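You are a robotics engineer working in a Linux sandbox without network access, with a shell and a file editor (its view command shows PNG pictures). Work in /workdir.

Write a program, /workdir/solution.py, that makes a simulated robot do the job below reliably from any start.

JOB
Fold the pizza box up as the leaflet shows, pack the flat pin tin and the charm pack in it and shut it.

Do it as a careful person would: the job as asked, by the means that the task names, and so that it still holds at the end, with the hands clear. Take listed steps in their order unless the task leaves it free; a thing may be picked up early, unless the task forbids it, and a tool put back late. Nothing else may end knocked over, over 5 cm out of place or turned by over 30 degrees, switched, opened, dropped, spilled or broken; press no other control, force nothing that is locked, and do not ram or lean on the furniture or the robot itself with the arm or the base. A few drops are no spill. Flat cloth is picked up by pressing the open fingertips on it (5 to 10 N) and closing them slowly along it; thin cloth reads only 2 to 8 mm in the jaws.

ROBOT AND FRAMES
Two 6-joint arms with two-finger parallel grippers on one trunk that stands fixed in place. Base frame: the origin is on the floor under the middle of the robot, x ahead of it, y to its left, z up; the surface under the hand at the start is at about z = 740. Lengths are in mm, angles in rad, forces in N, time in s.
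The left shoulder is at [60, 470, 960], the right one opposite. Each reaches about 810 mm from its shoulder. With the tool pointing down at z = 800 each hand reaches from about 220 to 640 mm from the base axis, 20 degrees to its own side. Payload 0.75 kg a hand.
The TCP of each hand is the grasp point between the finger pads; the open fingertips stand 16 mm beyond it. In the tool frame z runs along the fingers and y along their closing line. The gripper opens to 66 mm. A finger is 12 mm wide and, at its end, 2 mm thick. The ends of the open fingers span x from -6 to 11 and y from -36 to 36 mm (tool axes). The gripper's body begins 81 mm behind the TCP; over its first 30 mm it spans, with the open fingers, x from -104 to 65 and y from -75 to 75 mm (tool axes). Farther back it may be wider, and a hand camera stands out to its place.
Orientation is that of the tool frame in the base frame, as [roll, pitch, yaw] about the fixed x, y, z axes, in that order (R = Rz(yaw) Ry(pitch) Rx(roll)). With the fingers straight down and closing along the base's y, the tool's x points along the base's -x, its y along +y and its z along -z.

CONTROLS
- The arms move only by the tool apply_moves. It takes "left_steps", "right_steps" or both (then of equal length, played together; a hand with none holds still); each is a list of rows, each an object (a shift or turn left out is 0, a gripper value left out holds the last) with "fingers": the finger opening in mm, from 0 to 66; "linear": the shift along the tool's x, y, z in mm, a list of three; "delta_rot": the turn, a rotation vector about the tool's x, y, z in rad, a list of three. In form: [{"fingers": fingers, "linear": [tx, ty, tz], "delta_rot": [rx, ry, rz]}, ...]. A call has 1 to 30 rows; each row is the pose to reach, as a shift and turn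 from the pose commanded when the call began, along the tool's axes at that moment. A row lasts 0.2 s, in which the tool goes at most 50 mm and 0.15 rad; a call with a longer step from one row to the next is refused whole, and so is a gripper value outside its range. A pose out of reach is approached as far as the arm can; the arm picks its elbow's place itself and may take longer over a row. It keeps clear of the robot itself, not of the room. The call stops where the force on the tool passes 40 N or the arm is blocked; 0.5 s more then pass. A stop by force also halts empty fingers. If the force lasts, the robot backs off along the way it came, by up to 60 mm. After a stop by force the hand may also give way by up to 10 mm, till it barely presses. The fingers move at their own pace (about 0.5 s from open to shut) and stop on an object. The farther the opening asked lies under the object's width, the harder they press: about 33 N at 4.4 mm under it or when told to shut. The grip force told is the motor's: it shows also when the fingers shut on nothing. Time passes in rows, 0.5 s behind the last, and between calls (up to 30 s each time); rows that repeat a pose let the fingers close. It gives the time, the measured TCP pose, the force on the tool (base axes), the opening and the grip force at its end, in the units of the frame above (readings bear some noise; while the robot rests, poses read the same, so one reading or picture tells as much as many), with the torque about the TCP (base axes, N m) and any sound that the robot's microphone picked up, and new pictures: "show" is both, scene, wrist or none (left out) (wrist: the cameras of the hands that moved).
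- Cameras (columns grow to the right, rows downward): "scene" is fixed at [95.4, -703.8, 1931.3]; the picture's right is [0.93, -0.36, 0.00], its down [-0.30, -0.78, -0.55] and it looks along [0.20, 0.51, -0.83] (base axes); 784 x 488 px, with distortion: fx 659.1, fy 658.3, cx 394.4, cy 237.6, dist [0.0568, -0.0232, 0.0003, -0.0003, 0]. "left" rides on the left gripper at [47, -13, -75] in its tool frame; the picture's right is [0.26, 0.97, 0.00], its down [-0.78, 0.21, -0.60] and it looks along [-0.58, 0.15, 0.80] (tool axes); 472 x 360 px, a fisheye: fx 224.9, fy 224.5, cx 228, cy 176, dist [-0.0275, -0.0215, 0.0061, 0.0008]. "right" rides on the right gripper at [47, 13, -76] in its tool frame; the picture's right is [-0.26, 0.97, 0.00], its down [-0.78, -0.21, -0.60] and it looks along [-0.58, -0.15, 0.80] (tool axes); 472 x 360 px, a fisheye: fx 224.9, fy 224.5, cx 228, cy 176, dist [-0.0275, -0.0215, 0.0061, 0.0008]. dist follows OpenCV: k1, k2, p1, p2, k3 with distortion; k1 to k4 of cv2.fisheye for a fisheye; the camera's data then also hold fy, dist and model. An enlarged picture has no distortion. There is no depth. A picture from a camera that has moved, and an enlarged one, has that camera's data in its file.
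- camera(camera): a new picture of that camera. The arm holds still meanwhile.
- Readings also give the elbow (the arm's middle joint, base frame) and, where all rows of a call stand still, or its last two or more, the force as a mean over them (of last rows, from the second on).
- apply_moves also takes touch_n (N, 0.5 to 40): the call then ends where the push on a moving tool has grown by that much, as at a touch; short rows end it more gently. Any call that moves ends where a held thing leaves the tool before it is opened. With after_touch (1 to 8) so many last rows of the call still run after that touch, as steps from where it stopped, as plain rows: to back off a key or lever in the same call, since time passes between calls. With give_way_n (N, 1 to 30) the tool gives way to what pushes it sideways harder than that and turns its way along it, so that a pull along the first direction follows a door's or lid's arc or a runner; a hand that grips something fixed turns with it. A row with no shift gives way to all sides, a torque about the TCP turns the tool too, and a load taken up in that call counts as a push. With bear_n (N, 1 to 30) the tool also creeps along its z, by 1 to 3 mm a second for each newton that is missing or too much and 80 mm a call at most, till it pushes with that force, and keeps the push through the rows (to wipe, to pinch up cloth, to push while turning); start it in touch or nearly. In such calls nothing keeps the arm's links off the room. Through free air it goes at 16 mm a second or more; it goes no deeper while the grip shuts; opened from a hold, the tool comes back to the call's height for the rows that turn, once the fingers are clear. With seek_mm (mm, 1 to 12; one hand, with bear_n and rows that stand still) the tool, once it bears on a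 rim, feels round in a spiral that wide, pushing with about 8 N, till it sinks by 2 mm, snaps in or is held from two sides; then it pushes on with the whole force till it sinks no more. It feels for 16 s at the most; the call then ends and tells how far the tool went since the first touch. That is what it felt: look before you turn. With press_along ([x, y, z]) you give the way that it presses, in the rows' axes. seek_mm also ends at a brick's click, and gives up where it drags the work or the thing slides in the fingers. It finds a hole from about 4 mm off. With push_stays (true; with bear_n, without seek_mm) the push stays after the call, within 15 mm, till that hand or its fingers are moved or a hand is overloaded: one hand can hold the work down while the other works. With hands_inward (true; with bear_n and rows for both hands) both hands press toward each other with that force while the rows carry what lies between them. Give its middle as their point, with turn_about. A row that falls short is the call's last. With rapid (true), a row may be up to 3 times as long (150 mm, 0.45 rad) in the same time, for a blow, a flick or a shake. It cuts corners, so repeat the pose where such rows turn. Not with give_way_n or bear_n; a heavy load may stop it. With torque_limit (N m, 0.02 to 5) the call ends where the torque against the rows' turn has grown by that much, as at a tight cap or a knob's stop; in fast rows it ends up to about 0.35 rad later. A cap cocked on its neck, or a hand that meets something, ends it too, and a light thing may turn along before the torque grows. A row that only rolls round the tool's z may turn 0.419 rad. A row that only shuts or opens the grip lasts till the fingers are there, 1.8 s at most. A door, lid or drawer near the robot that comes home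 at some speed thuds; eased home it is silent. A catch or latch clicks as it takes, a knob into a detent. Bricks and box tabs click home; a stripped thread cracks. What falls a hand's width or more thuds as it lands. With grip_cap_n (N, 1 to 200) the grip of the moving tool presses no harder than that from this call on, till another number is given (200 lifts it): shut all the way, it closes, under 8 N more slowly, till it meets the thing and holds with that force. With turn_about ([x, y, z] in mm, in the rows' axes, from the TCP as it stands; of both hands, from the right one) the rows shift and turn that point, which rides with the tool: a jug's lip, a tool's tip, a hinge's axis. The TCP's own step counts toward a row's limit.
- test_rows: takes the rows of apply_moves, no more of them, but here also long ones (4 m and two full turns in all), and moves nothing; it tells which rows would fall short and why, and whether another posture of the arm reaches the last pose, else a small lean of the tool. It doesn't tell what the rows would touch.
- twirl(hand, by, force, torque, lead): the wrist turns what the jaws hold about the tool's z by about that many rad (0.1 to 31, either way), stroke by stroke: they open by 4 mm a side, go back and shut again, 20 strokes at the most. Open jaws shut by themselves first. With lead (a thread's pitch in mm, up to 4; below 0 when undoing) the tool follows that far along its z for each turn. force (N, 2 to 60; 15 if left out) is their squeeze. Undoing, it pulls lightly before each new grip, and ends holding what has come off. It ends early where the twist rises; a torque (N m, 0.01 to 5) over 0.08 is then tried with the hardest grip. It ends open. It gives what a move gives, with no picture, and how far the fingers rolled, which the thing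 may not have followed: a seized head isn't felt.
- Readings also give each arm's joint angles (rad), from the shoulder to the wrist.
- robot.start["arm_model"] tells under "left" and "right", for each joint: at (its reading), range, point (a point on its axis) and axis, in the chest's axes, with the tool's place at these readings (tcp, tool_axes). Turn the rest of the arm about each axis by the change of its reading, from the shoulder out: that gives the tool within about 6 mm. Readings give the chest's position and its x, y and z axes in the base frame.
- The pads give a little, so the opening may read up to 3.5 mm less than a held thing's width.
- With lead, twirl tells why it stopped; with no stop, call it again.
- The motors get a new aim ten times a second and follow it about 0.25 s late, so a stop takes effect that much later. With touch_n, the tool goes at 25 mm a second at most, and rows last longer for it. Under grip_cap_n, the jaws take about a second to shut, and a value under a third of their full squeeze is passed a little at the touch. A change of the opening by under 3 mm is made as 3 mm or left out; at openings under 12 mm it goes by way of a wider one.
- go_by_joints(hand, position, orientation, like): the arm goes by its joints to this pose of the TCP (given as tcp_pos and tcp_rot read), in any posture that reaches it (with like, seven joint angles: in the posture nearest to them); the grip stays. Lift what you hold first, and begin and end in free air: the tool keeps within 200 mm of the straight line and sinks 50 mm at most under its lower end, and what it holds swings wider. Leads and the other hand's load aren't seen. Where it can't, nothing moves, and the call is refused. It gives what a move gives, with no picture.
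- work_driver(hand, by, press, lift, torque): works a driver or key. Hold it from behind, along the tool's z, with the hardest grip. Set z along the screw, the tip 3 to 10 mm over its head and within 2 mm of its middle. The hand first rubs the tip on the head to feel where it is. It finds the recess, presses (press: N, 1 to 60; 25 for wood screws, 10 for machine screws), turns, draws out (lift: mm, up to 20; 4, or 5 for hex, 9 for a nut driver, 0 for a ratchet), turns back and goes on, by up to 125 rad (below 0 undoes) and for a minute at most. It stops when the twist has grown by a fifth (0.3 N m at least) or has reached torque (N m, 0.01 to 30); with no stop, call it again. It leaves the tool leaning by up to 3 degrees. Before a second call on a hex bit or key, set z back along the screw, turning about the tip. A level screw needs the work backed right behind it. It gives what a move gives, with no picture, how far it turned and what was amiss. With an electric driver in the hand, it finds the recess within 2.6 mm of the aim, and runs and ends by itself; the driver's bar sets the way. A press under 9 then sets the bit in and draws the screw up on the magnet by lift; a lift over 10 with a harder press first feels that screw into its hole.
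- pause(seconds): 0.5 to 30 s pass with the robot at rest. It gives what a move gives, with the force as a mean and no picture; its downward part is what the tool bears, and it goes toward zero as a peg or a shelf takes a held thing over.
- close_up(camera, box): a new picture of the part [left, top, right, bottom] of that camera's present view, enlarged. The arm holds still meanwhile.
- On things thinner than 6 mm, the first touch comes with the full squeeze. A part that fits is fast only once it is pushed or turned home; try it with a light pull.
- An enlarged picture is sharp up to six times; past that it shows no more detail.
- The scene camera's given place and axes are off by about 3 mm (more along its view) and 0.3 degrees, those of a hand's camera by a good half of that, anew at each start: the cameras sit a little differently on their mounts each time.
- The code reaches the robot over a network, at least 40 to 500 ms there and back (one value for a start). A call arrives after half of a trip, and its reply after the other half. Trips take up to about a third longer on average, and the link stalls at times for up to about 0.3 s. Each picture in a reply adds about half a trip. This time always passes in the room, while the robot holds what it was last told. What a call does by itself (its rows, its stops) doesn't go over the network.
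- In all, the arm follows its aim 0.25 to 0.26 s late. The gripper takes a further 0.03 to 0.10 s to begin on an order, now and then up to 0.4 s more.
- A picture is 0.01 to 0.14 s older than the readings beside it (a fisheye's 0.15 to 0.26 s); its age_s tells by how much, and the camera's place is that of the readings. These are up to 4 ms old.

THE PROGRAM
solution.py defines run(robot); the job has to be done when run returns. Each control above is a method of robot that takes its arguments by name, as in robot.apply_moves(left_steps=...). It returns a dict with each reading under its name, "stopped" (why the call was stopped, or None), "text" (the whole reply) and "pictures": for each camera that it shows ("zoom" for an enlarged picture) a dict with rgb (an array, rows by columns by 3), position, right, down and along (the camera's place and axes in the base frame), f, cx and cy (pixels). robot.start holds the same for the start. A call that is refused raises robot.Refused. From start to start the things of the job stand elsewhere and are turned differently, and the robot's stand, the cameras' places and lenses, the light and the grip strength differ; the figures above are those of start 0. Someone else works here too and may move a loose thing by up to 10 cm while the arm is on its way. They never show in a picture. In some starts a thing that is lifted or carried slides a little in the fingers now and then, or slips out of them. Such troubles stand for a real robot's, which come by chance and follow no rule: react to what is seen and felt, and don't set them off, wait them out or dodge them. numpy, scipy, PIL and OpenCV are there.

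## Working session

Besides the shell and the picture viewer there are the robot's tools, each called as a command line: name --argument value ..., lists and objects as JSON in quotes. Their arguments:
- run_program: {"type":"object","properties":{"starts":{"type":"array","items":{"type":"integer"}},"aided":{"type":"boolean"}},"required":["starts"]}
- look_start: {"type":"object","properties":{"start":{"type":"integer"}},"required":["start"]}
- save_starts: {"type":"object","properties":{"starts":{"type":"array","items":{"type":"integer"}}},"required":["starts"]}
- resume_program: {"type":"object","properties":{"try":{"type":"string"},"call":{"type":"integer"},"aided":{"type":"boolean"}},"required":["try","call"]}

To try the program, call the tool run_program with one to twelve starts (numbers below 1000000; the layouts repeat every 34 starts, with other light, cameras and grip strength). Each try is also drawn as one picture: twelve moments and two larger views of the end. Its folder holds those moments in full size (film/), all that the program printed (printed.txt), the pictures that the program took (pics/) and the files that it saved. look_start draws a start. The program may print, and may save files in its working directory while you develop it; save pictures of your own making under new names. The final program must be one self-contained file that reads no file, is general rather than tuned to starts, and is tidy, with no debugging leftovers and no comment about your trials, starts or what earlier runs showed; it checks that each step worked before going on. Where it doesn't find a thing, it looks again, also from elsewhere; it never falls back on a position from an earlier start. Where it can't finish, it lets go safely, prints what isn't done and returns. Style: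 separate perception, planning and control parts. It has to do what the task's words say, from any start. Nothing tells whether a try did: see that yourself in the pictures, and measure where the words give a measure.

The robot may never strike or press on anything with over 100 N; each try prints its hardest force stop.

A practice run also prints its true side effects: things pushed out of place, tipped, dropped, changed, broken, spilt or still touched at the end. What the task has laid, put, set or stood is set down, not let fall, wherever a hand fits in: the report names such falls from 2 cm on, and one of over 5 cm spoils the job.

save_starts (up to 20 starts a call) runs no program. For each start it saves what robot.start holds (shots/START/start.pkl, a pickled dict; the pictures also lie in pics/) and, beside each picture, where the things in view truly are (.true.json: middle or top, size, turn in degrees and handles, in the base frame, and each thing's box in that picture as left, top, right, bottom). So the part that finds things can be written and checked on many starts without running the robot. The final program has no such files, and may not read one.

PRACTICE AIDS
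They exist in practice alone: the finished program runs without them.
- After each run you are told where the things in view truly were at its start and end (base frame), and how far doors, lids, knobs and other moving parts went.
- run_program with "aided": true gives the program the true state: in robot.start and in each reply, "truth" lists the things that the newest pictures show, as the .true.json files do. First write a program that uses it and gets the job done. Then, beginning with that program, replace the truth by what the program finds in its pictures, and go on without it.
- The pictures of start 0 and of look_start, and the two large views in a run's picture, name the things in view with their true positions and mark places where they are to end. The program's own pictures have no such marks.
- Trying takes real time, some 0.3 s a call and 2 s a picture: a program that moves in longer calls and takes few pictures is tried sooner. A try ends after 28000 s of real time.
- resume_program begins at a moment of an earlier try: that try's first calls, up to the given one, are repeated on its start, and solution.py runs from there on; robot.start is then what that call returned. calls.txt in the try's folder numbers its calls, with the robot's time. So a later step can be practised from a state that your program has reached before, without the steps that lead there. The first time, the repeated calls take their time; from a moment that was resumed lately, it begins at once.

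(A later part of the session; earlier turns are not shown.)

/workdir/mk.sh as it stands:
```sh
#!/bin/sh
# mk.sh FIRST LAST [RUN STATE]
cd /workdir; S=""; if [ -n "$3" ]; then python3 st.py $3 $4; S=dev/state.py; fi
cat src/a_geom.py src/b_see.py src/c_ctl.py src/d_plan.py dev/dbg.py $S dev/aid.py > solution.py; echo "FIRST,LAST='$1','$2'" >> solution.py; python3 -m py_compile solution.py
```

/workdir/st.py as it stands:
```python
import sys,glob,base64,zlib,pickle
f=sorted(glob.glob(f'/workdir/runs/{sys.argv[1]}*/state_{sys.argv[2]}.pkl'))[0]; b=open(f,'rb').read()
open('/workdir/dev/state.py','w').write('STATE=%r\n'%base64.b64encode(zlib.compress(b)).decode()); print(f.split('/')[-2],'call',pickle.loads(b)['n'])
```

View /workdir/runs/128_start26/film.png

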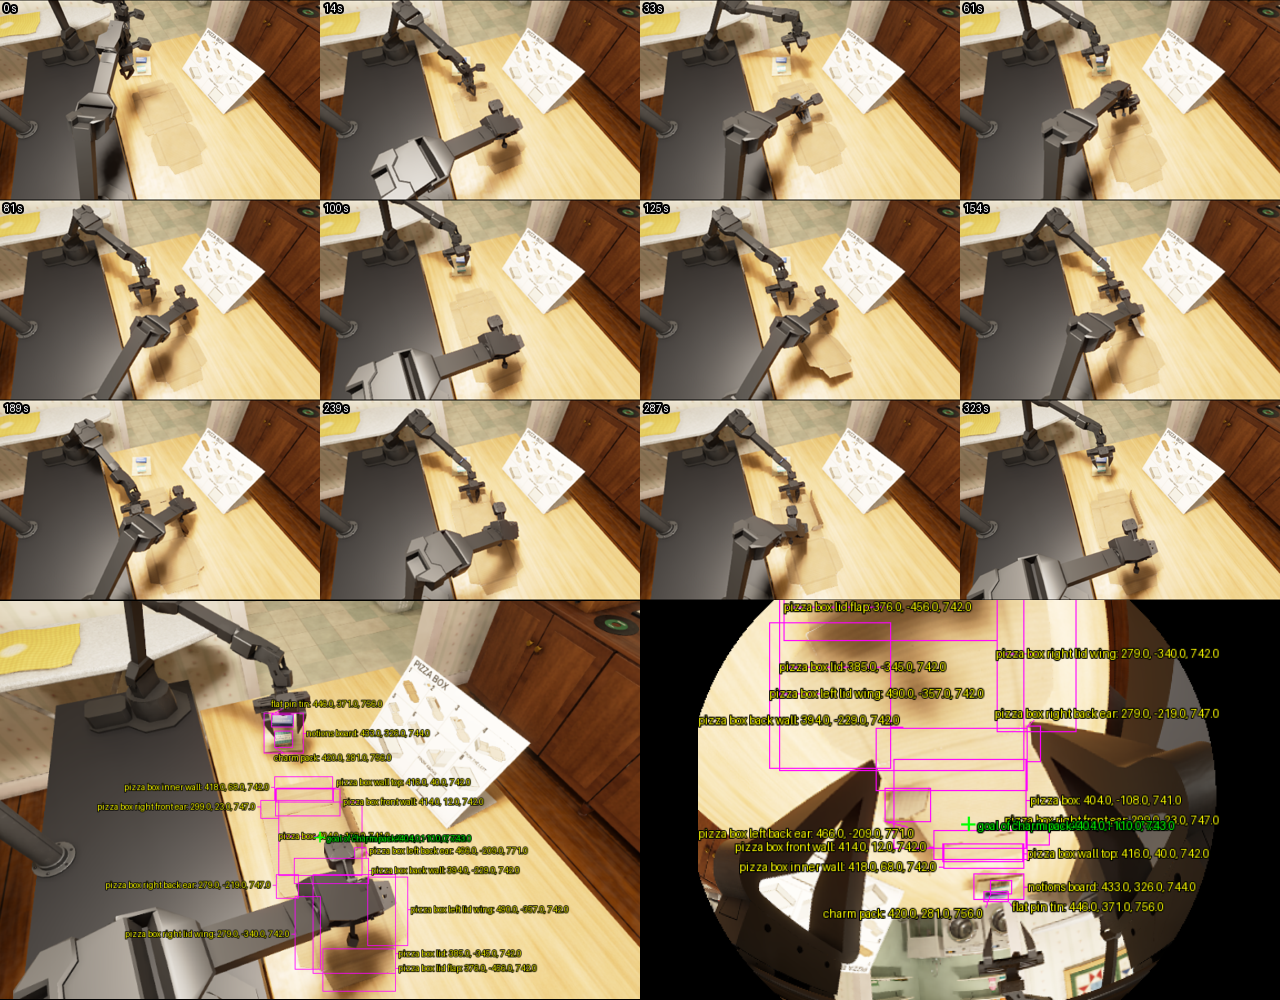

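```bash
cd /workdir && cat src/b_see.py
```

```text
# ======================================================================== perception

class View:
    """A picture with its lens, its log brightness and a mask that leaves out the dark arms."""

    def __init__(self, picture):
        self.data = picture
        self.rgb = np.array(picture['rgb'], np.uint8, order='C')
        self.position = np.array(picture['position'], float)
        self.axes = np.c_[picture['right'], picture['down'], picture['along']].astype(float)
        rgb = self.rgb.astype(np.float32)
        self.light = np.log(rgb + 10) @ np.float32([.25, .35, .4])
        dark = (cv2.GaussianBlur(rgb[..., 0], (0, 0), 1) < 50).astype(np.uint8)
        dark = cv2.morphologyEx(dark, cv2.MORPH_OPEN, np.ones((5, 5), np.uint8))
        self.clear = (1 - cv2.dilate(dark, np.ones((9, 9), np.uint8))).astype(np.float32)

    def pixels(self, d):
        """Where points that are given in the camera's axes show in the picture."""
        c, (x, y, z) = self.data, np.moveaxis(d, -1, 0)
        k = c.get('dist')
        if c.get('model') == 'fisheye':
            r = np.maximum(np.hypot(x, y), 1e-9)
            a = np.arctan2(r, z)
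            s = a * np.polyval([k[3], k[2], k[1], k[0], 1], np.minimum(a * a, 2.5)) / r
            u, v = x * s, y * s
        else:
            u, v = x / np.maximum(z, 1), y / np.maximum(z, 1)
            if c.get('model') == 'radial':
                r2 = np.minimum(u * u + v * v, 1)
                s = np.polyval([k[4], k[1], k[0], 1], r2)
                u, v = (u * s + 2 * k[2] * u * v + k[3] * (r2 + 2 * u * u),
                        v * s + 2 * k[3] * u * v + k[2] * (r2 + 2 * v * v))
        return np.stack([c['cx'] + c['f'] * u, c['cy'] + c.get('fy', c['f']) * v], -1)

    def project(self, points, pose=None):
        position, axes = pose or (self.position, self.axes)
        return self.pixels((points - position) @ axes)

    def hide(self, corners, pose):
        """Leaves out a convex body."""
        edges = np.linspace(corners[:, None], corners[None], 6).reshape(-1, 3)
        outline = cv2.convexHull(np.int32(self.project(edges, pose)))
        for image in (self.clear, self.rgb):
            cv2.fillConvexPoly(image, outline, 0)
            cv2.polylines(image, [outline], True, 0, 9)


def sample(image, uv):
    uv = np.asarray(uv, np.float32)
    return cv2.remap(image, uv[..., 0], uv[..., 1], cv2.INTER_LINEAR, borderValue=0)


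def peaks(score, offsets):
    """The place and height of the highest point in each row of scores; no height where it lies at an end."""
    k = score[:, 1:-1].argmax(1) + 1
    before, top, after = (score[np.arange(len(score)), k + i] for i in (-1, 0, 1))
    shift = np.clip((after - before) / (2 * np.maximum(2 * top - before - after, 1e-9)), -1, 1)
    return offsets[k] + shift * (offsets[1] - offsets[0]), top * (top >= before) * (top >= after)


class Marks:
    """Points along the box's rims, lines and corners. Each has two borders, a and b, and a direction.

    The borders of a rim are those of the cut edge; a line is a slot or an open crease; a corner is a folded crease,
    with its inside and outside. Some marks are there only while a crease is open (-1) or folded (1).
    """
    RIM, LINE, CORNER = range(3)
    RIMS = [
        ('side*', [(141, 92), (141, -92)]),
        ('front ear*', [(97, 153.7), (129.3, 153.7), (139, 133.6), (139, 96)]),
        ('back ear*', [(139, -96), (139, -130.7), (128, -149.8), (104, -149.8)]),
        ('inner wall', [(0, 200.1), (31, 200.1)]), ('inner wall', [(35, 202.7), (65, 202.7)]),
        ('inner wall', [(69, 200.1), (86.3, 200.1), (88.3, 157)]),
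        ('wing*', [(100, -156.8), (108.5, -164.2), (119, -180.7), (128, -198.8), (128, -307), (89, -321.9)]),
        ('flap', [(81, -331), (70.4, -369.2), (0, -369.2)]),
        ('front wall', [(93.4, 143), (93.4, 100)], 'side*', 1), ('back wall', [(92, -100), (92, -143)], 'side*', 1),
    ]
    LINES = [
        ('base', [(91.5, 88), (91.5, -90)], 'side*', -1, 4), ('base', [(0, -96.5), (88, -96.5)], 'back wall', -1, 4),
        ('base', [(0, 97), (28, 97)], 'front wall', -1, 4), ('base', [(34, 90.3), (67.5, 90.3)], 'inner wall', -1, 4.3),
        ('back wall', [(0, -146), (85, -146)], 'lid', -1, 4), ('lid', [(87.3, -156), (87.3, -320)], 'wing*', -1, 4),
        ('lid', [(0, -328.7), (78, -328.7)], 'flap', -1, 4),
        ('side*', [(98, 94), (137, 94)], 'side*', -1, 4), ('side*', [(98, -94), (137, -94)], 'side*', -1, 4),
        ('front wall', [(94.2, 100), (94.2, 143)], 'side*', -1, 1.6), ('back wall', [(93.5, -100), (93.5, -143)], 'side*', -1, 3),
    ]
    CORNERS = [
        ('side*', [(91.5, 88), (91.5, -88)]), ('front ear*', [(97, 93.5), (137, 93.5)]), ('back ear*', [(137, -93.5), (97, -93.5)]),
        ('front wall', [(0, 96.5), (90, 96.5)]), ('wall top', [(0, 145.5), (86, 145.5)]), ('inner wall', [(0, 152.5), (86, 152.5)]),
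        ('back wall', [(90, -96.5), (0, -96.5)]), ('lid', [(85, -146), (0, -146)]), ('wing*', [(87.3, -156), (87.3, -320)]),
        ('flap', [(78, -328.7), (0, -328.7)]),
    ]

    def __init__(self):
        rows = []
        for kind, entries in enumerate((self.RIMS, self.LINES, [(name, line, name, 1) for name, line in self.CORNERS])):
            rows += [row for entry in entries for s in (1, -1) for row in self.lay_out(s, kind, *entry)]
        self.flat, self.kind, self.panel, self.crease, self.state = (np.array(c) for c in zip(*rows))
        self.carried = np.array([[BOX.carries(name, panel) for name in BOX.parent] for panel in BOX.names])[self.panel]

    @staticmethod
    def lay_out(s, kind, panel, line, crease='base', state=0, width=0., step=5.):
        panel, crease = (BOX.names.index(name.replace('*', '+' if s > 0 else '-')) for name in (panel, crease))
        for p, q in zip(line, line[1:]):
            p, q = vec(*p, BOX.THICK), vec(*q, BOX.THICK)
            along, count = unit(q - p), max(1, round(norm(q - p) / step))
            across = np.cross(Z, along)
            for m in np.linspace(p, q, 2 * count + 1)[1::2]:
                a, b = (m - across * width / 2, m + across * width / 2) if width else (m, m - Z * BOX.THICK)
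                yield np.array([a, b, along, across, Z]) * (s, 1, 1), kind, panel, crease, state

    @staticmethod
    def in_sight(points, eye, poses):
        """Which points no panel hides from the eye."""
        free, points = np.ones(len(points), bool), points + (eye - points) / norm(eye - points, axis=1)[:, None]
        for name, (R, t) in poses.items():
            e, p, corners = (eye - t) @ R, (points - t) @ R, BOX.outline[name]
            inward = (np.roll(corners, -1, 0) - corners)[:, ::-1] * (1, -1)
            for z in (.6, BOX.THICK - .6):
                share = (z - e[2]) / (p[:, 2] - e[2] + 1e-9)
                hit = e[:2] + share[:, None] * (p - e)[:, :2]
                inside = (hit @ inward.T > (corners * inward).sum(1) + .5 * norm(inward, axis=1)).all(1)
                free &= ~(inside & (share > 0) & (share < 1))
        return free

    def seen_from(self, eye, folds):
        """The marks that are in sight at these folds, in the box's frame, and how they move with each fold."""
        poses = BOX.poses(folds)
        R, t = (np.array([poses[n][i] for n in BOX.names]) for i in (0, 1))
        a, b, along, across, up = np.einsum('nij,nkj->kni', R[self.panel], self.flat)
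        a, b, fold = a + t[self.panel], b + t[self.panel], rad([folds.get(n, 0.) for n in BOX.names])[self.crease]
        middle, half, corner = (a + b) / 2, fold[:, None] / 2, (self.kind == self.CORNER)[:, None]
        inward = (up * np.cos(half) + across * np.sin(half)) * BOX.THICK / 2
        a, b = np.where(corner, middle + inward / np.cos(half), a), np.where(corner, middle - inward, b)
        there = self.state * (fold - rad(30)) >= 0
        free = self.in_sight(np.r_[a, b], eye, poses).reshape(2, -1) & there
        lying = (up[:, 2] > .99) & (a[:, 2] < 8) & ~corner[:, 0]
        a, b, keep = np.where(free[0][:, None], a, b), np.where((free[1] | lying)[:, None], b, a), free.any(0)
        pivots, axes = (np.einsum('nij,nj->ni', R[1:], v) for v in (list(BOX.pivot.values()), np.cross(list(BOX.out.values()), Z)))
        motion = np.cross(axes, a[keep, None] - pivots - t[1:]) * self.carried[keep, :, None] * rad(1)
        return SimpleNamespace(motion=motion, **{k: v[keep] for k, v in dict(
            a=a, b=b, along=along, across=across, lying=lying, kind=self.kind, panel=self.panel).items()})


MARKS = Marks()


class Overhead:
    """A picture redrawn as seen from straight above, true for what lies at one height."""

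    def __init__(self, view, pose, height, low, high, step):
        self.origin, self.step = vec(*low, height), step
        x, y = np.mgrid[low[0]:high[0]:step, low[1]:high[1]:step]
        uv = view.project(np.dstack([x, y, np.full(x.shape, height)]), pose)
        self.rgb, self.light, self.clear = (sample(image, uv) for image in (view.rgb, view.light, view.clear))

    def seek(self, image, mask, points, normals, degrees, signed):
        """The score, place and turn at which the points best lie on edges of an image, which rises (if signed) along the normals."""
        power, slope = 1 if signed else 2, np.dstack(np.gradient(cv2.GaussianBlur(image, (0, 0), .8))) @ (1, 1j)
        edges = np.tanh(np.abs(slope) / .015) * np.exp(1j * power * np.angle(slope)) * cv2.erode(np.float32(mask), np.ones((5, 5)))
        edges, radius, found = np.float32([edges.real, edges.imag]), int(norm(points, axis=1).max() / self.step) + 5, []
        for yaw in rad(degrees):
            i, j = np.rint(radius + (points @ rot_z(yaw).T)[:, :2] / self.step).astype(int).T
            shape, angle = np.zeros((2, 2 * radius + 1, 2 * radius + 1)), power * (np.arctan2(normals[:, 1], normals[:, 0]) + yaw)
            shape[:, i, j] = np.cos(angle), np.sin(angle)
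            score = sum(cv2.filter2D(e, -1, cv2.GaussianBlur(s, (0, 0), .75 * power), borderType=cv2.BORDER_CONSTANT)
                        for e, s in zip(edges, shape))
            k = np.unravel_index(score.argmax(), score.shape)
            found.append((score[k] / len(points), self.origin + vec(*k, 0) * self.step, yaw))
        return max(found, key=lambda f: f[0])


def find_box(view, pose, folds, near):
    """The x, y and turn of the box, which lies within an arm's reach of a place; None if it is not seen."""
    eye, top = pose[0] - near, Overhead(view, pose, TABLE, (150, -600), (750, 500), 2.)
    marks = MARKS.seen_from(eye, folds)
    points, ahead = (eye + (p - eye) * eye[2] / (eye[2] - p[:, 2:]) for p in (marks.a, marks.a + marks.along))
    score, place, yaw = top.seek(top.light, top.clear, points, np.cross(Z, ahead - points), range(-45, 46, 3), False)
    return vec(place[0], place[1], yaw) if score > .2 and norm(place - near) < 260 else None


def find_things(view, pose):
    """The middle of the top and the axes of each thing that a picture shows, found by the borders of its coloured stripes."""
    top, found = Overhead(view, pose, TABLE + 22, (200, -200), (720, 540), 1.5), {}
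    colours, shown = np.log(top.rgb + np.float32(10)), top.rgb.max(2) > 40
    # Only edges near cool colours count: the table, the board and the card are warm.
    cool = np.clip(cv2.blur(colours[..., 2] - colours[..., 0], (3, 3)) / .15 + 1, 0, 1) * cv2.erode(np.uint8(shown), np.ones((5, 5)))
    cool = cv2.dilate(cool, np.ones((11, 11))) * shown
    for thing in THINGS:
        corners = np.array([[(-1, a, 0), (1, a, 0), (1, b, 0), (-1, b, 0)] for a, b in thing.stripes]) * (thing.length / 2, 1, 1)
        points, normals = np.array([(point, np.cross(Z, q - p)) for c in corners for p, q in zip(c, np.roll(c, -1, 0))
                                    for point in np.linspace(p, q, int(norm(q - p) / 2.5))[1:-1]]).swapaxes(0, 1)
        score, place, yaw = top.seek(colours @ thing.colour, cool, points, normals, range(0, 180, 4), True)
        found[thing] = score, place, rot_z(yaw)
    return {thing: (place, axes) for thing, (score, place, axes) in found.items()
            if score > .64 and all(score >= s for s, p, _ in found.values() if norm(p - place) < 40)}


class Fit:
    """Finds the place of a camera in the box's frame, and the box's folds, from the box's marks in its picture.

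    A change is a shift of the camera, a turn about it and a change of each fold.
    """
    GOOD, CHANCE = .52, .38

    def __init__(self, view, pose, folds, covariance):
        self.view, self.start, self.prior = view, (pose, folds), np.linalg.inv(covariance)
        self.change, self.information = np.zeros(len(covariance)), np.zeros_like(covariance)
        self.hits, self.panels = np.zeros(0, bool), np.zeros(0, int)

    def measure(self, span):
        """For each mark: how well it fits at each offset across its line, its offset for each change, and its panel."""
        view, ((eye, axes), folds) = self.view, self.start
        pose = eye + self.change[:3], turn(self.change[3:6]) @ axes
        m = MARKS.seen_from(pose[0], {name: folds[name] + d for name, d in zip(BOX.parent, self.change[6:])})
        uv = view.project(m.a, pose)
        tangent = view.project(m.a + m.along, pose) - uv
        scale = norm(tangent, axis=1) + 1e-9
        normal = tangent[:, ::-1] * (1, -1) / scale[:, None]

        def offset(points):
            return ((view.project(points, pose) - uv) * normal).sum(1)
        normal *= np.where(offset(m.a + m.across) < 0, -1, 1)[:, None]
        offsets = np.arange(-span - 8, span + 8.1, .5)
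        light, clear = 0, (((m.a - pose[0]) @ pose[1][:, 2] > 20) & (scale > .25))[:, None]
        for k in range(-2, 3):
            grid = (uv + tangent * k)[:, None] + normal[:, None] * offsets[:, None]
            light, clear = light + sample(view.light, grid) / 5, clear * sample(view.clear, grid)
        slope = 2 * gaussian_filter1d(light, 1.6, axis=1, order=1)
        slope = np.float32(np.tanh((slope - gaussian_filter1d(slope, 8, axis=1)) / np.where(m.lying, .04, .08)[:, None]) * clear)
        rows, columns = np.mgrid[:len(uv), 16:len(offsets) - 16]

        def slope_at(shift):
            return sample(slope, np.dstack([columns + 2 * shift[:, None], rows]))
        width = offset(m.b)
        dark = np.where((m.kind == MARKS.RIM) & (width <= 0), 0, np.clip(width, 2, 8))
        first, second = (slope_at((np.maximum(width, 0) + k * dark) / 2) for k in (-1, 1))
        score = np.where((m.lying | (m.kind == MARKS.LINE))[:, None], np.where(dark[:, None] > 0, .7 * (second - first), first),
                         (np.abs(slope_at(0 * width)) + np.abs(slope_at(width))) / 2) * np.minimum(scale, 1)[:, None]
        gradient = np.stack([offset(m.a + e * .1) * 10 for e in (X, Y, Z)], 1)
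        jacobian = np.c_[-gradient, np.cross(gradient, m.a - pose[0]), np.einsum('nki,ni->nk', m.motion, gradient)]
        seen = clear[:, len(offsets) // 2] > .5 if span < 5 else np.abs(score).max(1) > 0
        return offsets[16:-16], score[seen], jacobian[seen], m.panel[seen]

    def search(self, span, rng):
        """Draws changes, keeps the best and draws again round them."""
        offsets, score, J, _ = self.measure(span)
        if len(J) < 20:
            return
        score, rows = np.maximum(score, 0) ** 1.5, np.arange(len(J))
        basis = np.linalg.cholesky(np.linalg.inv(self.prior / 2.5 + J.T @ J / len(J) * 12 / span ** 2))
        basis = basis @ np.linalg.svd(J @ basis, full_matrices=False)[2][:8].T
        mean, spread, J = np.zeros(8), np.eye(8), J @ basis
        for i in range(10):
            draws = mean + rng.standard_normal((600 if i else 5000, 8)) @ np.linalg.cholesky(spread).T
            draws[0] = mean
            soft = gaussian_filter1d(score, np.clip(np.sqrt(((J @ spread) * J).sum(1).mean()) / 2, .5, 4), axis=1)
            soft[:, [0, -1]] = 0
            where = np.clip(np.rint((draws @ J.T + span) * 2), 0, len(offsets) - 1).astype(int)
            changes = self.change + draws @ basis.T
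            best = draws[np.argsort(.4 * ((changes @ self.prior) * changes).sum(1) - soft[rows, where].sum(1))[:25]]
            mean = best.mean(0) if i else best[0]
            spread = .8 * (best - mean).T @ (best - mean) / len(best) + .2 * spread
        self.change = self.change + basis @ mean

    def refine(self):
        offsets, score, J, self.panels = self.measure(3)
        miss, height = peaks(score, offsets)
        weight = .25 * height * (height > .08) / (1 + (miss / .8) ** 2)
        self.information, self.hits = J.T @ (J * weight[:, None]), (height > .08) & (np.abs(miss) < 1)
        self.change = self.change + np.linalg.solve(self.information + self.prior, J.T @ (weight * miss) - self.prior @ self.change)

    def run(self, rng, scatter):
        self.change = scatter * rng.multivariate_normal(self.change, np.linalg.inv(self.prior))
        J = self.measure(3)[2]
        if len(J) > 40:
            span = int(np.clip(4 * np.sqrt((np.linalg.solve(self.prior, J.T) * J.T).sum(0).mean()), 12, 40))
            while span > 3:
                self.search(span, rng)
                span //= 3
            for _ in range(6):
                self.refine()
        return self

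    def share(self, crease='base'):
        """The share of all marks, or of those that a crease moves, that lie on edges; none if too few are in sight to tell."""
        hits = self.hits[np.array([BOX.carries(crease, panel) for panel in BOX.names])[self.panels]]
        return max(hits.mean(), .01) if len(hits) > 10 and len(self.hits) > 60 else 0.

    def confirms(self, *creases):
        return all(self.share(crease) > self.GOOD for crease in ('base', *creases))

    def merit(self):
        return (self.hits - .45).sum()


class World:
    """A Kalman filter for the box's place and for how each hand truly stands against its readings.

    An arm's numbers: six joint offsets, three for bending under weight, a shift and a tilt of its foot, and a shift
    and a turn of its camera on the mount. The box's numbers: x, y and its turn about z.
    """
    ARM_SPREAD = np.r_[rad([1, .6, .6, 2.7, 2.3, 3.8, .5, 1.5, 3]), 7, 5, 5, rad([.3, .3]), 1.6, 1.6, 1.7, rad([.17] * 3)]
    PICTURE_SPREAD = np.r_[.4, .4, .4, rad([.1, .1, .1])]
    MOUNTS = {'right': (vec(48, 12.5, -75.8), np.array([[-.256, .9667, 0], [-.7757, -.2054, -.5967], [-.5768, -.1528, .8025]]).T),
              'left': (vec(48, -12.5, -75.8), np.array([[.256, .9667, 0], [-.7757, .2054, -.5967], [-.5768, .1528, .8025]]).T)}
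    # Cuts through a finger: its ends along the tool's x, its thickness and the cut's place along z.
    FINGER = [(2, 9, 2.5, 16), (-11, 20, 23, -34), (-12, 21, 32, -39), (-14, 22, 34, -50), (-18, 24, 32, -72)]
    PARTS = {'left': slice(0, 20), 'right': slice(20, 40), 'box': slice(40, 43), 'folds': slice(43, None)}

    def __init__(self):
        self.chains = {name: Chain(name) for name in self.MOUNTS}
        self.P = np.diag(np.r_[self.ARM_SPREAD, self.ARM_SPREAD, 100, 100, 1, [.01] * len(BOX.parent)] ** 2)
        self.x, self.fast, self.rng = np.zeros(len(self.P)), set(), np.random.default_rng(0)
        for name, chain in self.chains.items():
            self.x[self.PARTS[name].start + 6] = rad(.4)
            for y in (0, chain.shoulder[1] / 2):
                q = chain.inverse(vec(400, y, 800), frame(-Z, Y))
                H = self.slopes(lambda x: self.tool(name, q, x))[:3]
                self.update(H, np.eye(3) / 7 ** 2, chain.forward(q)[0] - self.tool(name, q)[0])

    def state(self):
        return self.x.copy(), self.P.copy()

    def restore(self, state):
        self.x, self.P = (a.copy() for a in state)

    def update(self, H, information, miss):
        gain = self.P @ H.T @ np.linalg.solve(information @ H @ self.P @ H.T + np.eye(len(H)), information)
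        self.x = self.x + gain @ miss
        self.P = self.P - gain @ H @ self.P
        self.P = (self.P + self.P.T) / 2

    def slopes(self, pose_of):
        """How a pose shifts and turns with each number of the filter."""
        p, R = pose_of(self.x)
        moved = [pose_of(self.x + e) for e in np.eye(len(self.x)) * 1e-5]
        return np.array([np.r_[a - p, rotvec(A @ R.T)] for a, A in moved]).T / 1e-5

    def joint_errors(self, name, q, e):
        levers = self.chains[name].weight_levers(q)
        return e[:6] + vec(0, e[6], e[7], 0, e[8], 0) * levers

    def tool(self, name, q, x=None):
        """The true pose of a tool at these joint readings."""
        e, chain = (self.x if x is None else x)[self.PARTS[name]], self.chains[name]
        p, R = chain.forward(q + self.joint_errors(name, q, e))[:2]
        tilt = turn(np.r_[e[12:14], 0])
        return chain.shoulder + e[9:12] + tilt @ (p - chain.shoulder), tilt @ R

    def readings(self, name, p, R, near=None):
        """The joint readings at which a tool truly has this pose."""
        e, chain = self.x[self.PARTS[name]], self.chains[name]
        tilt = turn(np.r_[e[12:14], 0])
        q = chain.inverse(chain.shoulder + (p - chain.shoulder - e[9:12]) @ tilt, tilt.T @ R, near)
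        return q - self.joint_errors(name, q, e)

    def box(self, x=None):
        e = (self.x if x is None else x)[self.PARTS['box']]
        return vec(e[0], e[1], TABLE), rot_z(e[2])

    def camera(self, name, q, x=None):
        """The true pose of a hand's camera."""
        e, (p, R) = (self.x if x is None else x)[self.PARTS[name]], self.tool(name, q, x)
        place, axes = self.MOUNTS[name]
        return p + R @ (place + e[14:17]), R @ turn(e[17:20]) @ axes

    def into_box(self, p, R, x=None):
        o, B = self.box(x)
        return (p - o) @ B, B.T @ R

    def camera_in_box(self, name, q, x=None):
        return self.into_box(*self.camera(name, q, x), x)

    def set_box(self, place, spread):
        part = self.PARTS['box']
        self.x[part], self.P[part], self.P[:, part] = place, 0, 0
        self.loosen_box(*spread)

    def loosen_box(self, shift, degrees, about=(0, 0)):
        part, swing = self.PARTS['box'], vec(about[1], -about[0], 1) * rad(degrees)
        self.P[part, part] += np.diag([shift, shift, 0]) ** 2 + np.outer(swing, swing)

    def folds(self):
        return dict(zip(BOX.parent, self.x[self.PARTS['folds']]))

    def set_folds(self, folds, spread):
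        for name, fold in folds.items():
            i = self.PARTS['folds'].start + list(BOX.parent).index(name)
            self.x[i], self.P[i], self.P[:, i] = fold, 0, 0
            self.P[i, i] = spread ** 2

    def fasten(self, folds):
        self.set_folds(folds, .5)
        self.fast |= set(folds)

    def loosen_folds(self, degrees):
        part = self.PARTS['folds']
        self.P[part, part] += np.diag([degrees * (1 if abs(fold) > 3 else .2) * (name not in self.fast)
                                       for name, fold in self.folds().items()]) ** 2

    def feel(self, name, q, point, height):
        """Learns from a point of the tool that rests at a known height."""
        def place(x=None):
            p, R = self.tool(name, q, x)
            return p + R @ point, R
        miss = height - place()[0][2:]
        if abs(miss[0]) < 4:
            self.update(self.slopes(place)[2:3], np.eye(1) / .25 ** 2, miss)

    def see_fingers(self, name, view, opening):
        """Finds the camera's shift on its mount from the outlines of the open fingers."""
        far = 1 if name == 'left' else -1
        lines = [(s, a, b) for s in (1, -1) for a, b in (((2.5, 0, 15.6), (7.5, 0, 15.6)), ((10.5, 4.25, 11), (14.9, 12.7, -10)))]
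        lines.append((far, (-.9, 0, 10), (-9.5, 0, -30)))
        points = np.array([np.linspace(a, b, 8) * (1, s, 1) + Y * s * opening / 2 for s, a, b in lines])
        along = np.repeat([unit(p[-1] - p[0]) for p in points], 8, 0)
        points, (place, axes), shift = points.reshape(-1, 3), self.MOUNTS[name], np.zeros(3)
        grey = view.rgb.astype(np.float32).mean(2)
        for span, tolerance in ((9, 4), (7, 1.5), (4, .5), (2.5, .5)):
            uv = view.project(points, (place + shift, axes))
            normal = (view.project(points + along * .1, (place + shift, axes)) - uv)[:, ::-1] * (1, -1)
            normal /= norm(normal, axis=1)[:, None]
            offsets = np.arange(-span, span + .1, .25)
            profile = sample(grey, uv[:, None] + normal[:, None] * offsets[:, None])
            miss, height = peaks(np.abs(gaussian_filter1d(profile, 3, axis=1, order=1)), offsets)
            J = np.stack([((view.project(points, (place + shift + e * .1, axes)) - uv) * normal).sum(1) * 10
                          for e in (X, Y, Z)], 1)
            weight = (height > 2) / (1 + (miss / tolerance) ** 2)
            shift += np.linalg.solve(J.T @ (J * weight[:, None]) + np.eye(3) * .1, J.T @ (weight * miss) - shift * .1)
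        if weight.mean() > .6:
            H = np.eye(len(self.x))[self.PARTS[name]][14:17]
            self.update(H, np.eye(3) / .5 ** 2, shift - H @ self.x)

    def hide_fingers(self, name, view, opening):
        for s in (1, -1):
            for part in (self.FINGER[:2], self.FINGER[1:]):
                corners = [(x, s * (y + opening / 2), z) for *ends, thick, z in part for x in ends for y in (0, thick)]
                view.hide(np.array(corners), self.MOUNTS[name])

    def see_box(self, name, q, view, scatter=0.):
        """Fits the box to a hand's picture and, if it fits, learns from it. Gives the fit."""
        H = np.r_[self.slopes(lambda x: self.camera_in_box(name, q, x)), np.eye(len(self.x))[self.PARTS['folds']]]
        noise = np.diag(np.r_[self.PICTURE_SPREAD, [.2] * len(BOX.parent)] ** 2)
        fit = Fit(view, self.camera_in_box(name, q), self.folds(), H @ self.P @ H.T + noise).run(self.rng, scatter)
        if fit.confirms():
            own = fit.information + np.eye(len(H)) * 1e-6
            self.update(H, np.linalg.inv(np.linalg.inv(own) + noise), np.linalg.solve(own, (own + fit.prior) @ fit.change))
        return fit

    def follow_box(self, name, q, view, expected=(), spread=4., doubted=()):
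        """Fits the box with the expected folds. Where marks are missing, tries whether it has slid or a doubted crease stands otherwise."""
        before = self.state()

        def attempt(slid, folds=None):
            self.restore(before)
            self.loosen_box(slid, slid / 3)
            self.loosen_folds(5 if folds else 0)
            self.set_folds(folds or dict(expected), 7 if folds else spread)
            fit = self.see_box(name, q, view, .6 * (slid > 0))
            return SimpleNamespace(slid=slid, folds=folds or {}, fit=fit, after=self.state(),
                                   merit=fit.merit() - slid / 400 * len(fit.hits) - 6 * bool(folds))
        best = plain = attempt(0)
        for slid, enough in ((5, .64), (5, .58), (12, .55), (12, .52), (12, .5)):
            if 0 < best.fit.share() < enough:
                best = max(best, attempt(slid), key=lambda a: a.merit)
        for crease in (name for name in doubted if name not in self.fast):
            if 0 < best.fit.share(crease) < Fit.GOOD:
                others = [attempt(best.slid, {**best.folds, **folds}) for folds in BOX.rests(crease)]
                best = max([best] + [a for a in others if a.fit.share(crease) > best.fit.share(crease) + .1], key=lambda a: a.merit)
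        self.restore((best if best.fit.confirms() else plain).after)
        best.fit.as_expected = not best.folds
        return best.fit
```

```bash
cd /workdir && cat dev/aid.py; cat dev/dbg.py; ls runs/128_start26/pics | head -100 | tr '\n' ' '
```

```text
def caller(): return next(f.function for f in inspect.stack(0)[2:] if f.function not in ('approach','review','look','picture','release'))
def tell_err(w,things,head):
    try: pose,ang=true_state(things)
    except Exception: log(head); return None,None
    F=w.folds(); d={k:v for k,v in ang.items() if abs(v-SEEN.get(k,0))>2.5}; SEEN.update(d)
    log(head,f'T {pose[:2].round()} {deg(pose[2]):.1f} E {(w.x[40:43]-pose-getattr(w,'gauge',0))*(1,1,57.3)}',' '.join(f'{k}={v:.0f}({F[k]-v:+.0f})' for k,v in ang.items() if k in d or (abs(F[k]-v)>4.5 and tname(k) in things and k not in w.fast)))
    if 'calibrate' in head and len(SHOTS)>5: w.gauge=w.x[40:43]-pose
    return pose,ang
_picture=Moves.picture
def picture(self,arm):
    things={}
    if 'truth' in self.rig.robot.start: things.update({x['name'].replace('pizza box ',''):x for x in self.rig.call('camera',camera='scene')['truth']})
    v=_picture(self,arm); things.update({x['name'].replace('pizza box ',''):x for x in self.rig.reply.get('truth') or []}); w=self.world
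    SHOTS.append(dict(n=NCALL[0],tag=caller(),hand=arm.name,pic=v.data,q=arm.q,x=w.x.copy(),P=w.P.copy(),fast=set(w.fast),opening=arm.opening,truth=things,qs={b.name:b.q for b in self.rig.arms})); return v
Moves.picture=picture
_follow=World.follow_box
BAD=[0]
def follow(self,name,q,view,**kw):
    t=time.process_time(); fit=_follow(self,name,q,view,**kw); s=SHOTS[-1]; s['kw']=kw; d=list(kw.get('doubted',()))
    s['pose'],s['angles']=tell_err(self,s['truth'],f"  #{NCALL[0]} S{len(SHOTS)-1} {s['tag']} {name[0]} n{len(fit.hits)} q{fit.share():.2f}"+(f' h{fit.share(d[0]):.2f}' if len(d)==1 else '')+('' if fit.as_expected else ' ALT'))
    F=self.folds()
    if not s['truth'] and d: log('     ',self.x[40:43]*(1,1,57.3),' '.join(f'{k}={v:.0f}' for k,v in F.items() if k in d or k in kw.get('expected',())))
    if s['angles']:
        BAD[0]=BAD[0]+1 if any(abs(F[k]-v)>22 and tname(k) in s['truth'] for k,v in s['angles'].items() if k not in BOX.STRIP[1:]) else 0
        assert BAD[0]<6,'lost'
    return fit
World.follow_box=follow
_find_things=find_things
_seek=Overhead.seek
SEEKS=[]
def seek(self,*a):
    r=_seek(self,*a); SEEKS.append(r); return r
Overhead.seek=seek
def find_things(view,pose):
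    r=_find_things(view,pose); T=SHOTS[-1]['truth']
    log(f'  #{NCALL[0]} S{len(SHOTS)-1} things',[round(float(d[0]),2) for d in SEEKS[-2:]],[(t.name,p.round().tolist())+(((p-T[t.name]['centre'])[:2].round(1).tolist(),round((deg(np.arctan2(R[1,0],R[0,0]))-T[t.name]['yaw']+45)%90-45)) if t.name in T else ()) for t,(p,R) in r.items()]); return r
_print=print
def print(*a,**k):
    if not k: log('PRINT',*a); PRINTS.append(a); assert len(PRINTS)!=7,'troubles'
    _print(*(a if k else [str(a[0])[:110]]),**k)
PRINTS=[]
def finish(self): self.let_go(); self.rig.call('pause',seconds=10); self.look(self.left); log({k:round(v) for k,v in self.world.folds().items()})
Job.finish=finish
STAGES='calibrate survey fold_sides fold_ears fold_front fold_lid_rim fold_back pack_things shut finish'.split()
def run(robot):
    job=restore(robot,Job) if 'STATE' in globals() else Job(robot)
    if 'STATE' not in globals(): job.rig.reply=robot.start
    try:
        for name in STAGES[STAGES.index(FIRST):STAGES.index(LAST)+1]:
            log('=====',name); getattr(job,name)(); keep(job,name)
    except Exception: log(traceback.format_exc()); _print(traceback.format_exc()[-70:]); save()


# ---- development helpers
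import pickle, time, traceback, inspect
from collections import namedtuple
np.set_printoptions(precision=1, suppress=True, linewidth=170)
LOG=open('log.txt','w')
def log(*a): print(*a,file=LOG,flush=True)
TRUTH={}; SEEN={}; NCALL=[0]; SHOTS=[]; MOVES=[]; CLOCK=[0]
def note(r):
    for x in r.get('truth') or []: TRUTH[x['name'].replace('pizza box ','')]=x
_call=Rig.call
def call(self,control,**kw):
    r=_call(self,control,**kw); NCALL[0]+=1; note(r); self.reply=r; CLOCK[0]=r.get('clock',CLOCK[0])
    extra=' | '.join(l for l in r['text'].split('\n') if not l.startswith(('clock','left_','right_','chest','left joints','right joints','stops so far')))
    if r.get('stopped') or (extra and control not in ('camera','close_up')): log(f'  !#{NCALL[0]}',(r.get('stopped') or '')[:70],'|',extra[-150:])
    return r
Rig.call=call
_play=Rig.play
def play(self,plans,**kw):
    tag=next((f.function for f in inspect.stack(0)[1:] if f.function not in ('move','play')),'')
    try: _play(self,plans,**kw)
    finally:
        for a in plans:
            F=vec(*self.reply.get(a.name+'_wrist_force',[0,0,0]))
            MOVES.append(dict(n=NCALL[0],tag=tag,hand=a.name,q=a.q,goal=a.goal,way=a.way,trim=a.trim,cmd=a.chain.inverse(*a.command,a.q),push=a.push,F=F,point=a.point))
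            log(f"#{NCALL[0]} {a.name[0]} {tag} {a.aim()[0].round()} err {a.miss()} F {F.round()} o {a.opening}")
Rig.play=play
def save():
    for s in SHOTS:
        if 'rgb' in s['pic']: s['pic']=dict(s['pic']); s['pic']['png']=cv2.imencode('.png',np.asarray(s['pic'].pop('rgb')),[cv2.IMWRITE_PNG_COMPRESSION,1])[1].tobytes()
    pickle.dump(SHOTS,open('shots.pkl','wb')); pickle.dump(MOVES,open('moves.pkl','wb'))
def keep(job,name):
    w=job.world
    pickle.dump(dict(n=NCALL[0],world={k:v for k,v in vars(w).items() if k!='chains'},arms=[{k:v for k,v in vars(a).items() if k not in ('world','chain')} for a in job.rig.arms],truth=dict(TRUTH),
        job={k:({tuple(t):p for t,p in v.items()} if k=='things' else v) for k,v in vars(job).items() if k not in ('world','rig','left','right','move')}),open(f'state_{name}.pkl','wb')); log(f'== state {name} at call {NCALL[0]} clock {CLOCK[0]}'); save()
def restore(robot,cls):
    import base64,zlib
    d=pickle.loads(zlib.decompress(base64.b64decode(STATE))); w=World(); vars(w).update(d['world']); rig=Rig.__new__(Rig); rig.robot,rig.world,rig.reply,rig.clicks=robot,w,robot.start,0
    rig.arms=[]
    for s in d['arms']:
        a=Arm.__new__(Arm); a.lost=False; a.force=-s['push']; vars(a).update(s); a.world=w; a.chain=w.chains[a.name]; rig.arms.append(a)
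    job=cls.__new__(cls); vars(job).update(d['job']); job.world,job.rig,job.move=w,rig,rig.move; job.left,job.right=rig.arms; NCALL[0]=d['n']; TRUTH.update(d['truth']); return job
def tname(n):
    s={'+':'left ','-':'right '}.get(n[-1],''); n=n.rstrip('+-')
    return s+{'wing':'lid wing','flap':'lid flap','base':'pizza box'}.get(n,n)
def true_state(things):
    ang={n:TRUTH[tname(n)]['now'] if tname(n) in TRUTH else 0. for n in BOX.parent}
    poses=BOX.poses(ang); A=[];C=[]
    for n in BOX.names:
        if tname(n) in things:
            ol=BOX.outline[n]; c=np.r_[(ol.min(0)+ol.max(0))/2,1.5]; A.append((poses[n][0]@c+poses[n][1])[:2]); C.append(things[tname(n)]['centre'][:2])
    A=np.array(A); C=np.array(C,float); a=A-A.mean(0); c=C-C.mean(0)
    yaw=np.arctan2((a[:,0]*c[:,1]-a[:,1]*c[:,0]).sum(),(a*c).sum())
    return np.r_[C.mean(0)-rot_z(yaw)[:2,:2]@A.mean(0),yaw],ang
def tell(pose,ang):
    d={k:v for k,v in ang.items() if abs(v-SEEN.get(k,0))>1.5}; SEEN.update(d)
    log(f'  #{NCALL[0]} T {pose[:2]} {deg(pose[2]):.1f}',' '.join(f'{k}={v}' for k,v in d.items()))
000_left.json 000_left.png 000_right.json 000_right.png 000_scene.json 000_scene.png 003_scene.json 003_scene.png 007_left.json 007_left.png 009_left.json 009_left.png 012_left.json 012_left.png 016_right.json 016_right.png 018_right.json 018_right.png 021_right.json 021_right.png 023_left.json 023_left.png 025_left.json 025_left.png 028_left.json 028_left.png 030_left.json 030_left.png 034_right.json 034_right.png 038_right.json 038_right.png 042_right.json 042_right.png 046_right.json 046_right.png 048_right.json 048_right.png 052_left.json 052_left.png 062_right.json 062_right.png 066_left.json 066_left.png 071_left.json 071_left.png 072_right.json 072_right.png 075_right.json 075_right.png 079_left.json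 079_left.png 088_right.json 088_right.png 092_left.json 092_left.png 095_right.json 095_right.png 107_right.json 107_right.png 110_left.json 110_left.png 114_right.json 114_right.png 120_left.json 120_left.png 123_left.json 123_left.png 126_left.json 126_left.png 130_right.json 130_right.png 134_right.json 134_right.png 137_right.json 137_right.png 139_right.json 139_right.png 145_right.json 145_right.png 147_right.json 147_right.png 153_right.json 153_right.png 155_right.json 155_right.png 157_right.json 157_right.png 163_right.json 163_right.png 165_right.json 165_right.png 167_right.json 167_right.png 173_right.json 173_right.png 175_right.json 175_right.png 177_right.json 177_right.png 
```

```bash
cd /workdir && ./mk.sh calibrate fold_ears
```

```text
(no output)
```

run_program --starts '[26]' --aided true

```text
start 26: the program ran to its end; ended at 257 s after 157 calls; force stops 0; side effects: swap box is still touched; picture: runs/129_start26/film.png
truly, at the start (base frame, mm): pizza box middle [440.0, -40.0, 741.0], turned -180.0 degrees; flat pin tin middle [446.0, 371.0, 756.0], turned 160.0 degrees; pizza box inside top [440.0, -42.0, 743.0], turned -180.0 degrees; charm pack middle [420.0, 281.0, 756.0], turned 169.0 degrees; notions board middle [433.0, 326.0, 744.0], turned 164.0 degrees; pizza box right side middle [324.0, -40.0, 741.0], turned to 0.0 degrees (shut 90.0, open 0.0); pizza box inner wall middle [440.0, 136.0, 741.0], turned to 0.0 degrees (shut 90.0, open 0.0); pizza box right front ear middle [324.0, 82.0, 741.0], turned to -0.0 degrees (shut 90.0, open 0.0); pizza box wall top middle [440.0, 109.0, 741.0], turned to -0.0 degrees (shut 90.0, open 0.0); pizza box front wall middle [440.0, 81.0, 741.0], turned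 to -0.0 degrees (shut 90.0, open 0.0); pizza box right back ear middle [324.0, -161.0, 741.0], turned to 0.0 degrees (shut 90.0, open 0.0); pizza box back wall middle [440.0, -162.0, 741.0], turned to -0.0 degrees (shut 90.0, open 0.0); pizza box left front ear middle [556.0, 82.0, 741.0], turned to -0.0 degrees (shut 90.0, open 0.0); pizza box right lid wing middle [334.0, -281.0, 741.0], turned to 0.0 degrees (shut 90.0, open 0.0); pizza box left side middle [556.0, -40.0, 741.0], turned to 0.0 degrees (shut 90.0, open 0.0); pizza box lid middle [440.0, -278.0, 741.0], turned to 0.0 degrees (shut 90.0, open 0.0)
truly, at the end (base frame, mm): pizza box middle [408.0, -105.0, 741.0], turned 177.0 degrees; flat pin tin middle [446.0, 371.0, 756.0], turned 160.0 degrees; pizza box inside top [408.0, -107.0, 743.0], turned 177.0 degrees; charm pack middle [420.0, 281.0, 756.0], turned 169.0 degrees; pizza box back wall middle [401.0, -227.0, 742.0], turned to 0.9 degrees (shut 90.0, open 0.0); pizza box right back ear middle [333.0, -195.0, 771.0], turned to 88.7 degrees (shut 90.0, open 0.0); pizza box left back ear middle [472.0, -204.0, 771.0], turned to 87.4 degrees (shut 90.0, open 0.0); pizza box right side middle [312.0, -100.0, 766.0], turned to 77.9 degrees (shut 90.0, open 0.0); pizza box left side middle [505.0, -111.0, 766.0], turned to 77.7 degrees (shut 90.0, open 0.0); pizza box left front ear middle [482.0, -16.0, 772.0], turned to 88.4 degrees (shut 90.0, open 0.0); pizza box right front ear middle [346.0, -6.0, 772.0], turned to 85.3 degrees (shut 90.0, open 0.0); pizza box front wall middle [415.0, 16.0, 741.0], turned to -0.0 degrees (shut 90.0, open 0.0); pizza box wall top middle [417.0, 43.0, 742.0], turned to 0.0 degrees (shut 90.0, open 0.0);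 pizza box inner wall middle [419.0, 71.0, 742.0], turned to -0.0 degrees (shut 90.0, open 0.0); pizza box lid middle [394.0, -342.0, 742.0], turned to -1.1 degrees (shut 90.0, open 0.0); pizza box right lid wing middle [288.0, -339.0, 742.0], turned to 1.4 degrees (shut 90.0, open 0.0)
truly, parts that move: pizza box right side turns from 90 (shut) to 0 (open) degrees: 0 at the start, 0 to 150.8 on the way, 77.9 at the end; pizza box inner wall turns from 90 (shut) to 0 (open) degrees: 0 at the start, 0 to 0 on the way, -0 at the end; pizza box right front ear turns from 90 (shut) to 0 (open) degrees: -0 at the start, -34 to 162.7 on the way, 85.3 at the end; pizza box wall top turns from 90 (shut) to 0 (open) degrees: -0 at the start, -0 to -0 on the way, 0 at the end; pizza box front wall turns from 90 (shut) to 0 (open) degrees: -0 at the start, -0 to 1.6 on the way, -0 at the end; pizza box right back ear turns from 90 (shut) to 0 (open) degrees: 0 at the start, -34.4 to 164.6 on the way, 88.7 at the end; pizza box back wall turns from 90 (shut) to 0 (open) degrees: -0 at the start, -0 to 16.1 on the way, 0.9 at the end; pizza box left front ear turns from 90 (shut) to 0 (open) degrees: -0 at the start, -36.6 to 163.9 on the way, 88.4 at the end
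```

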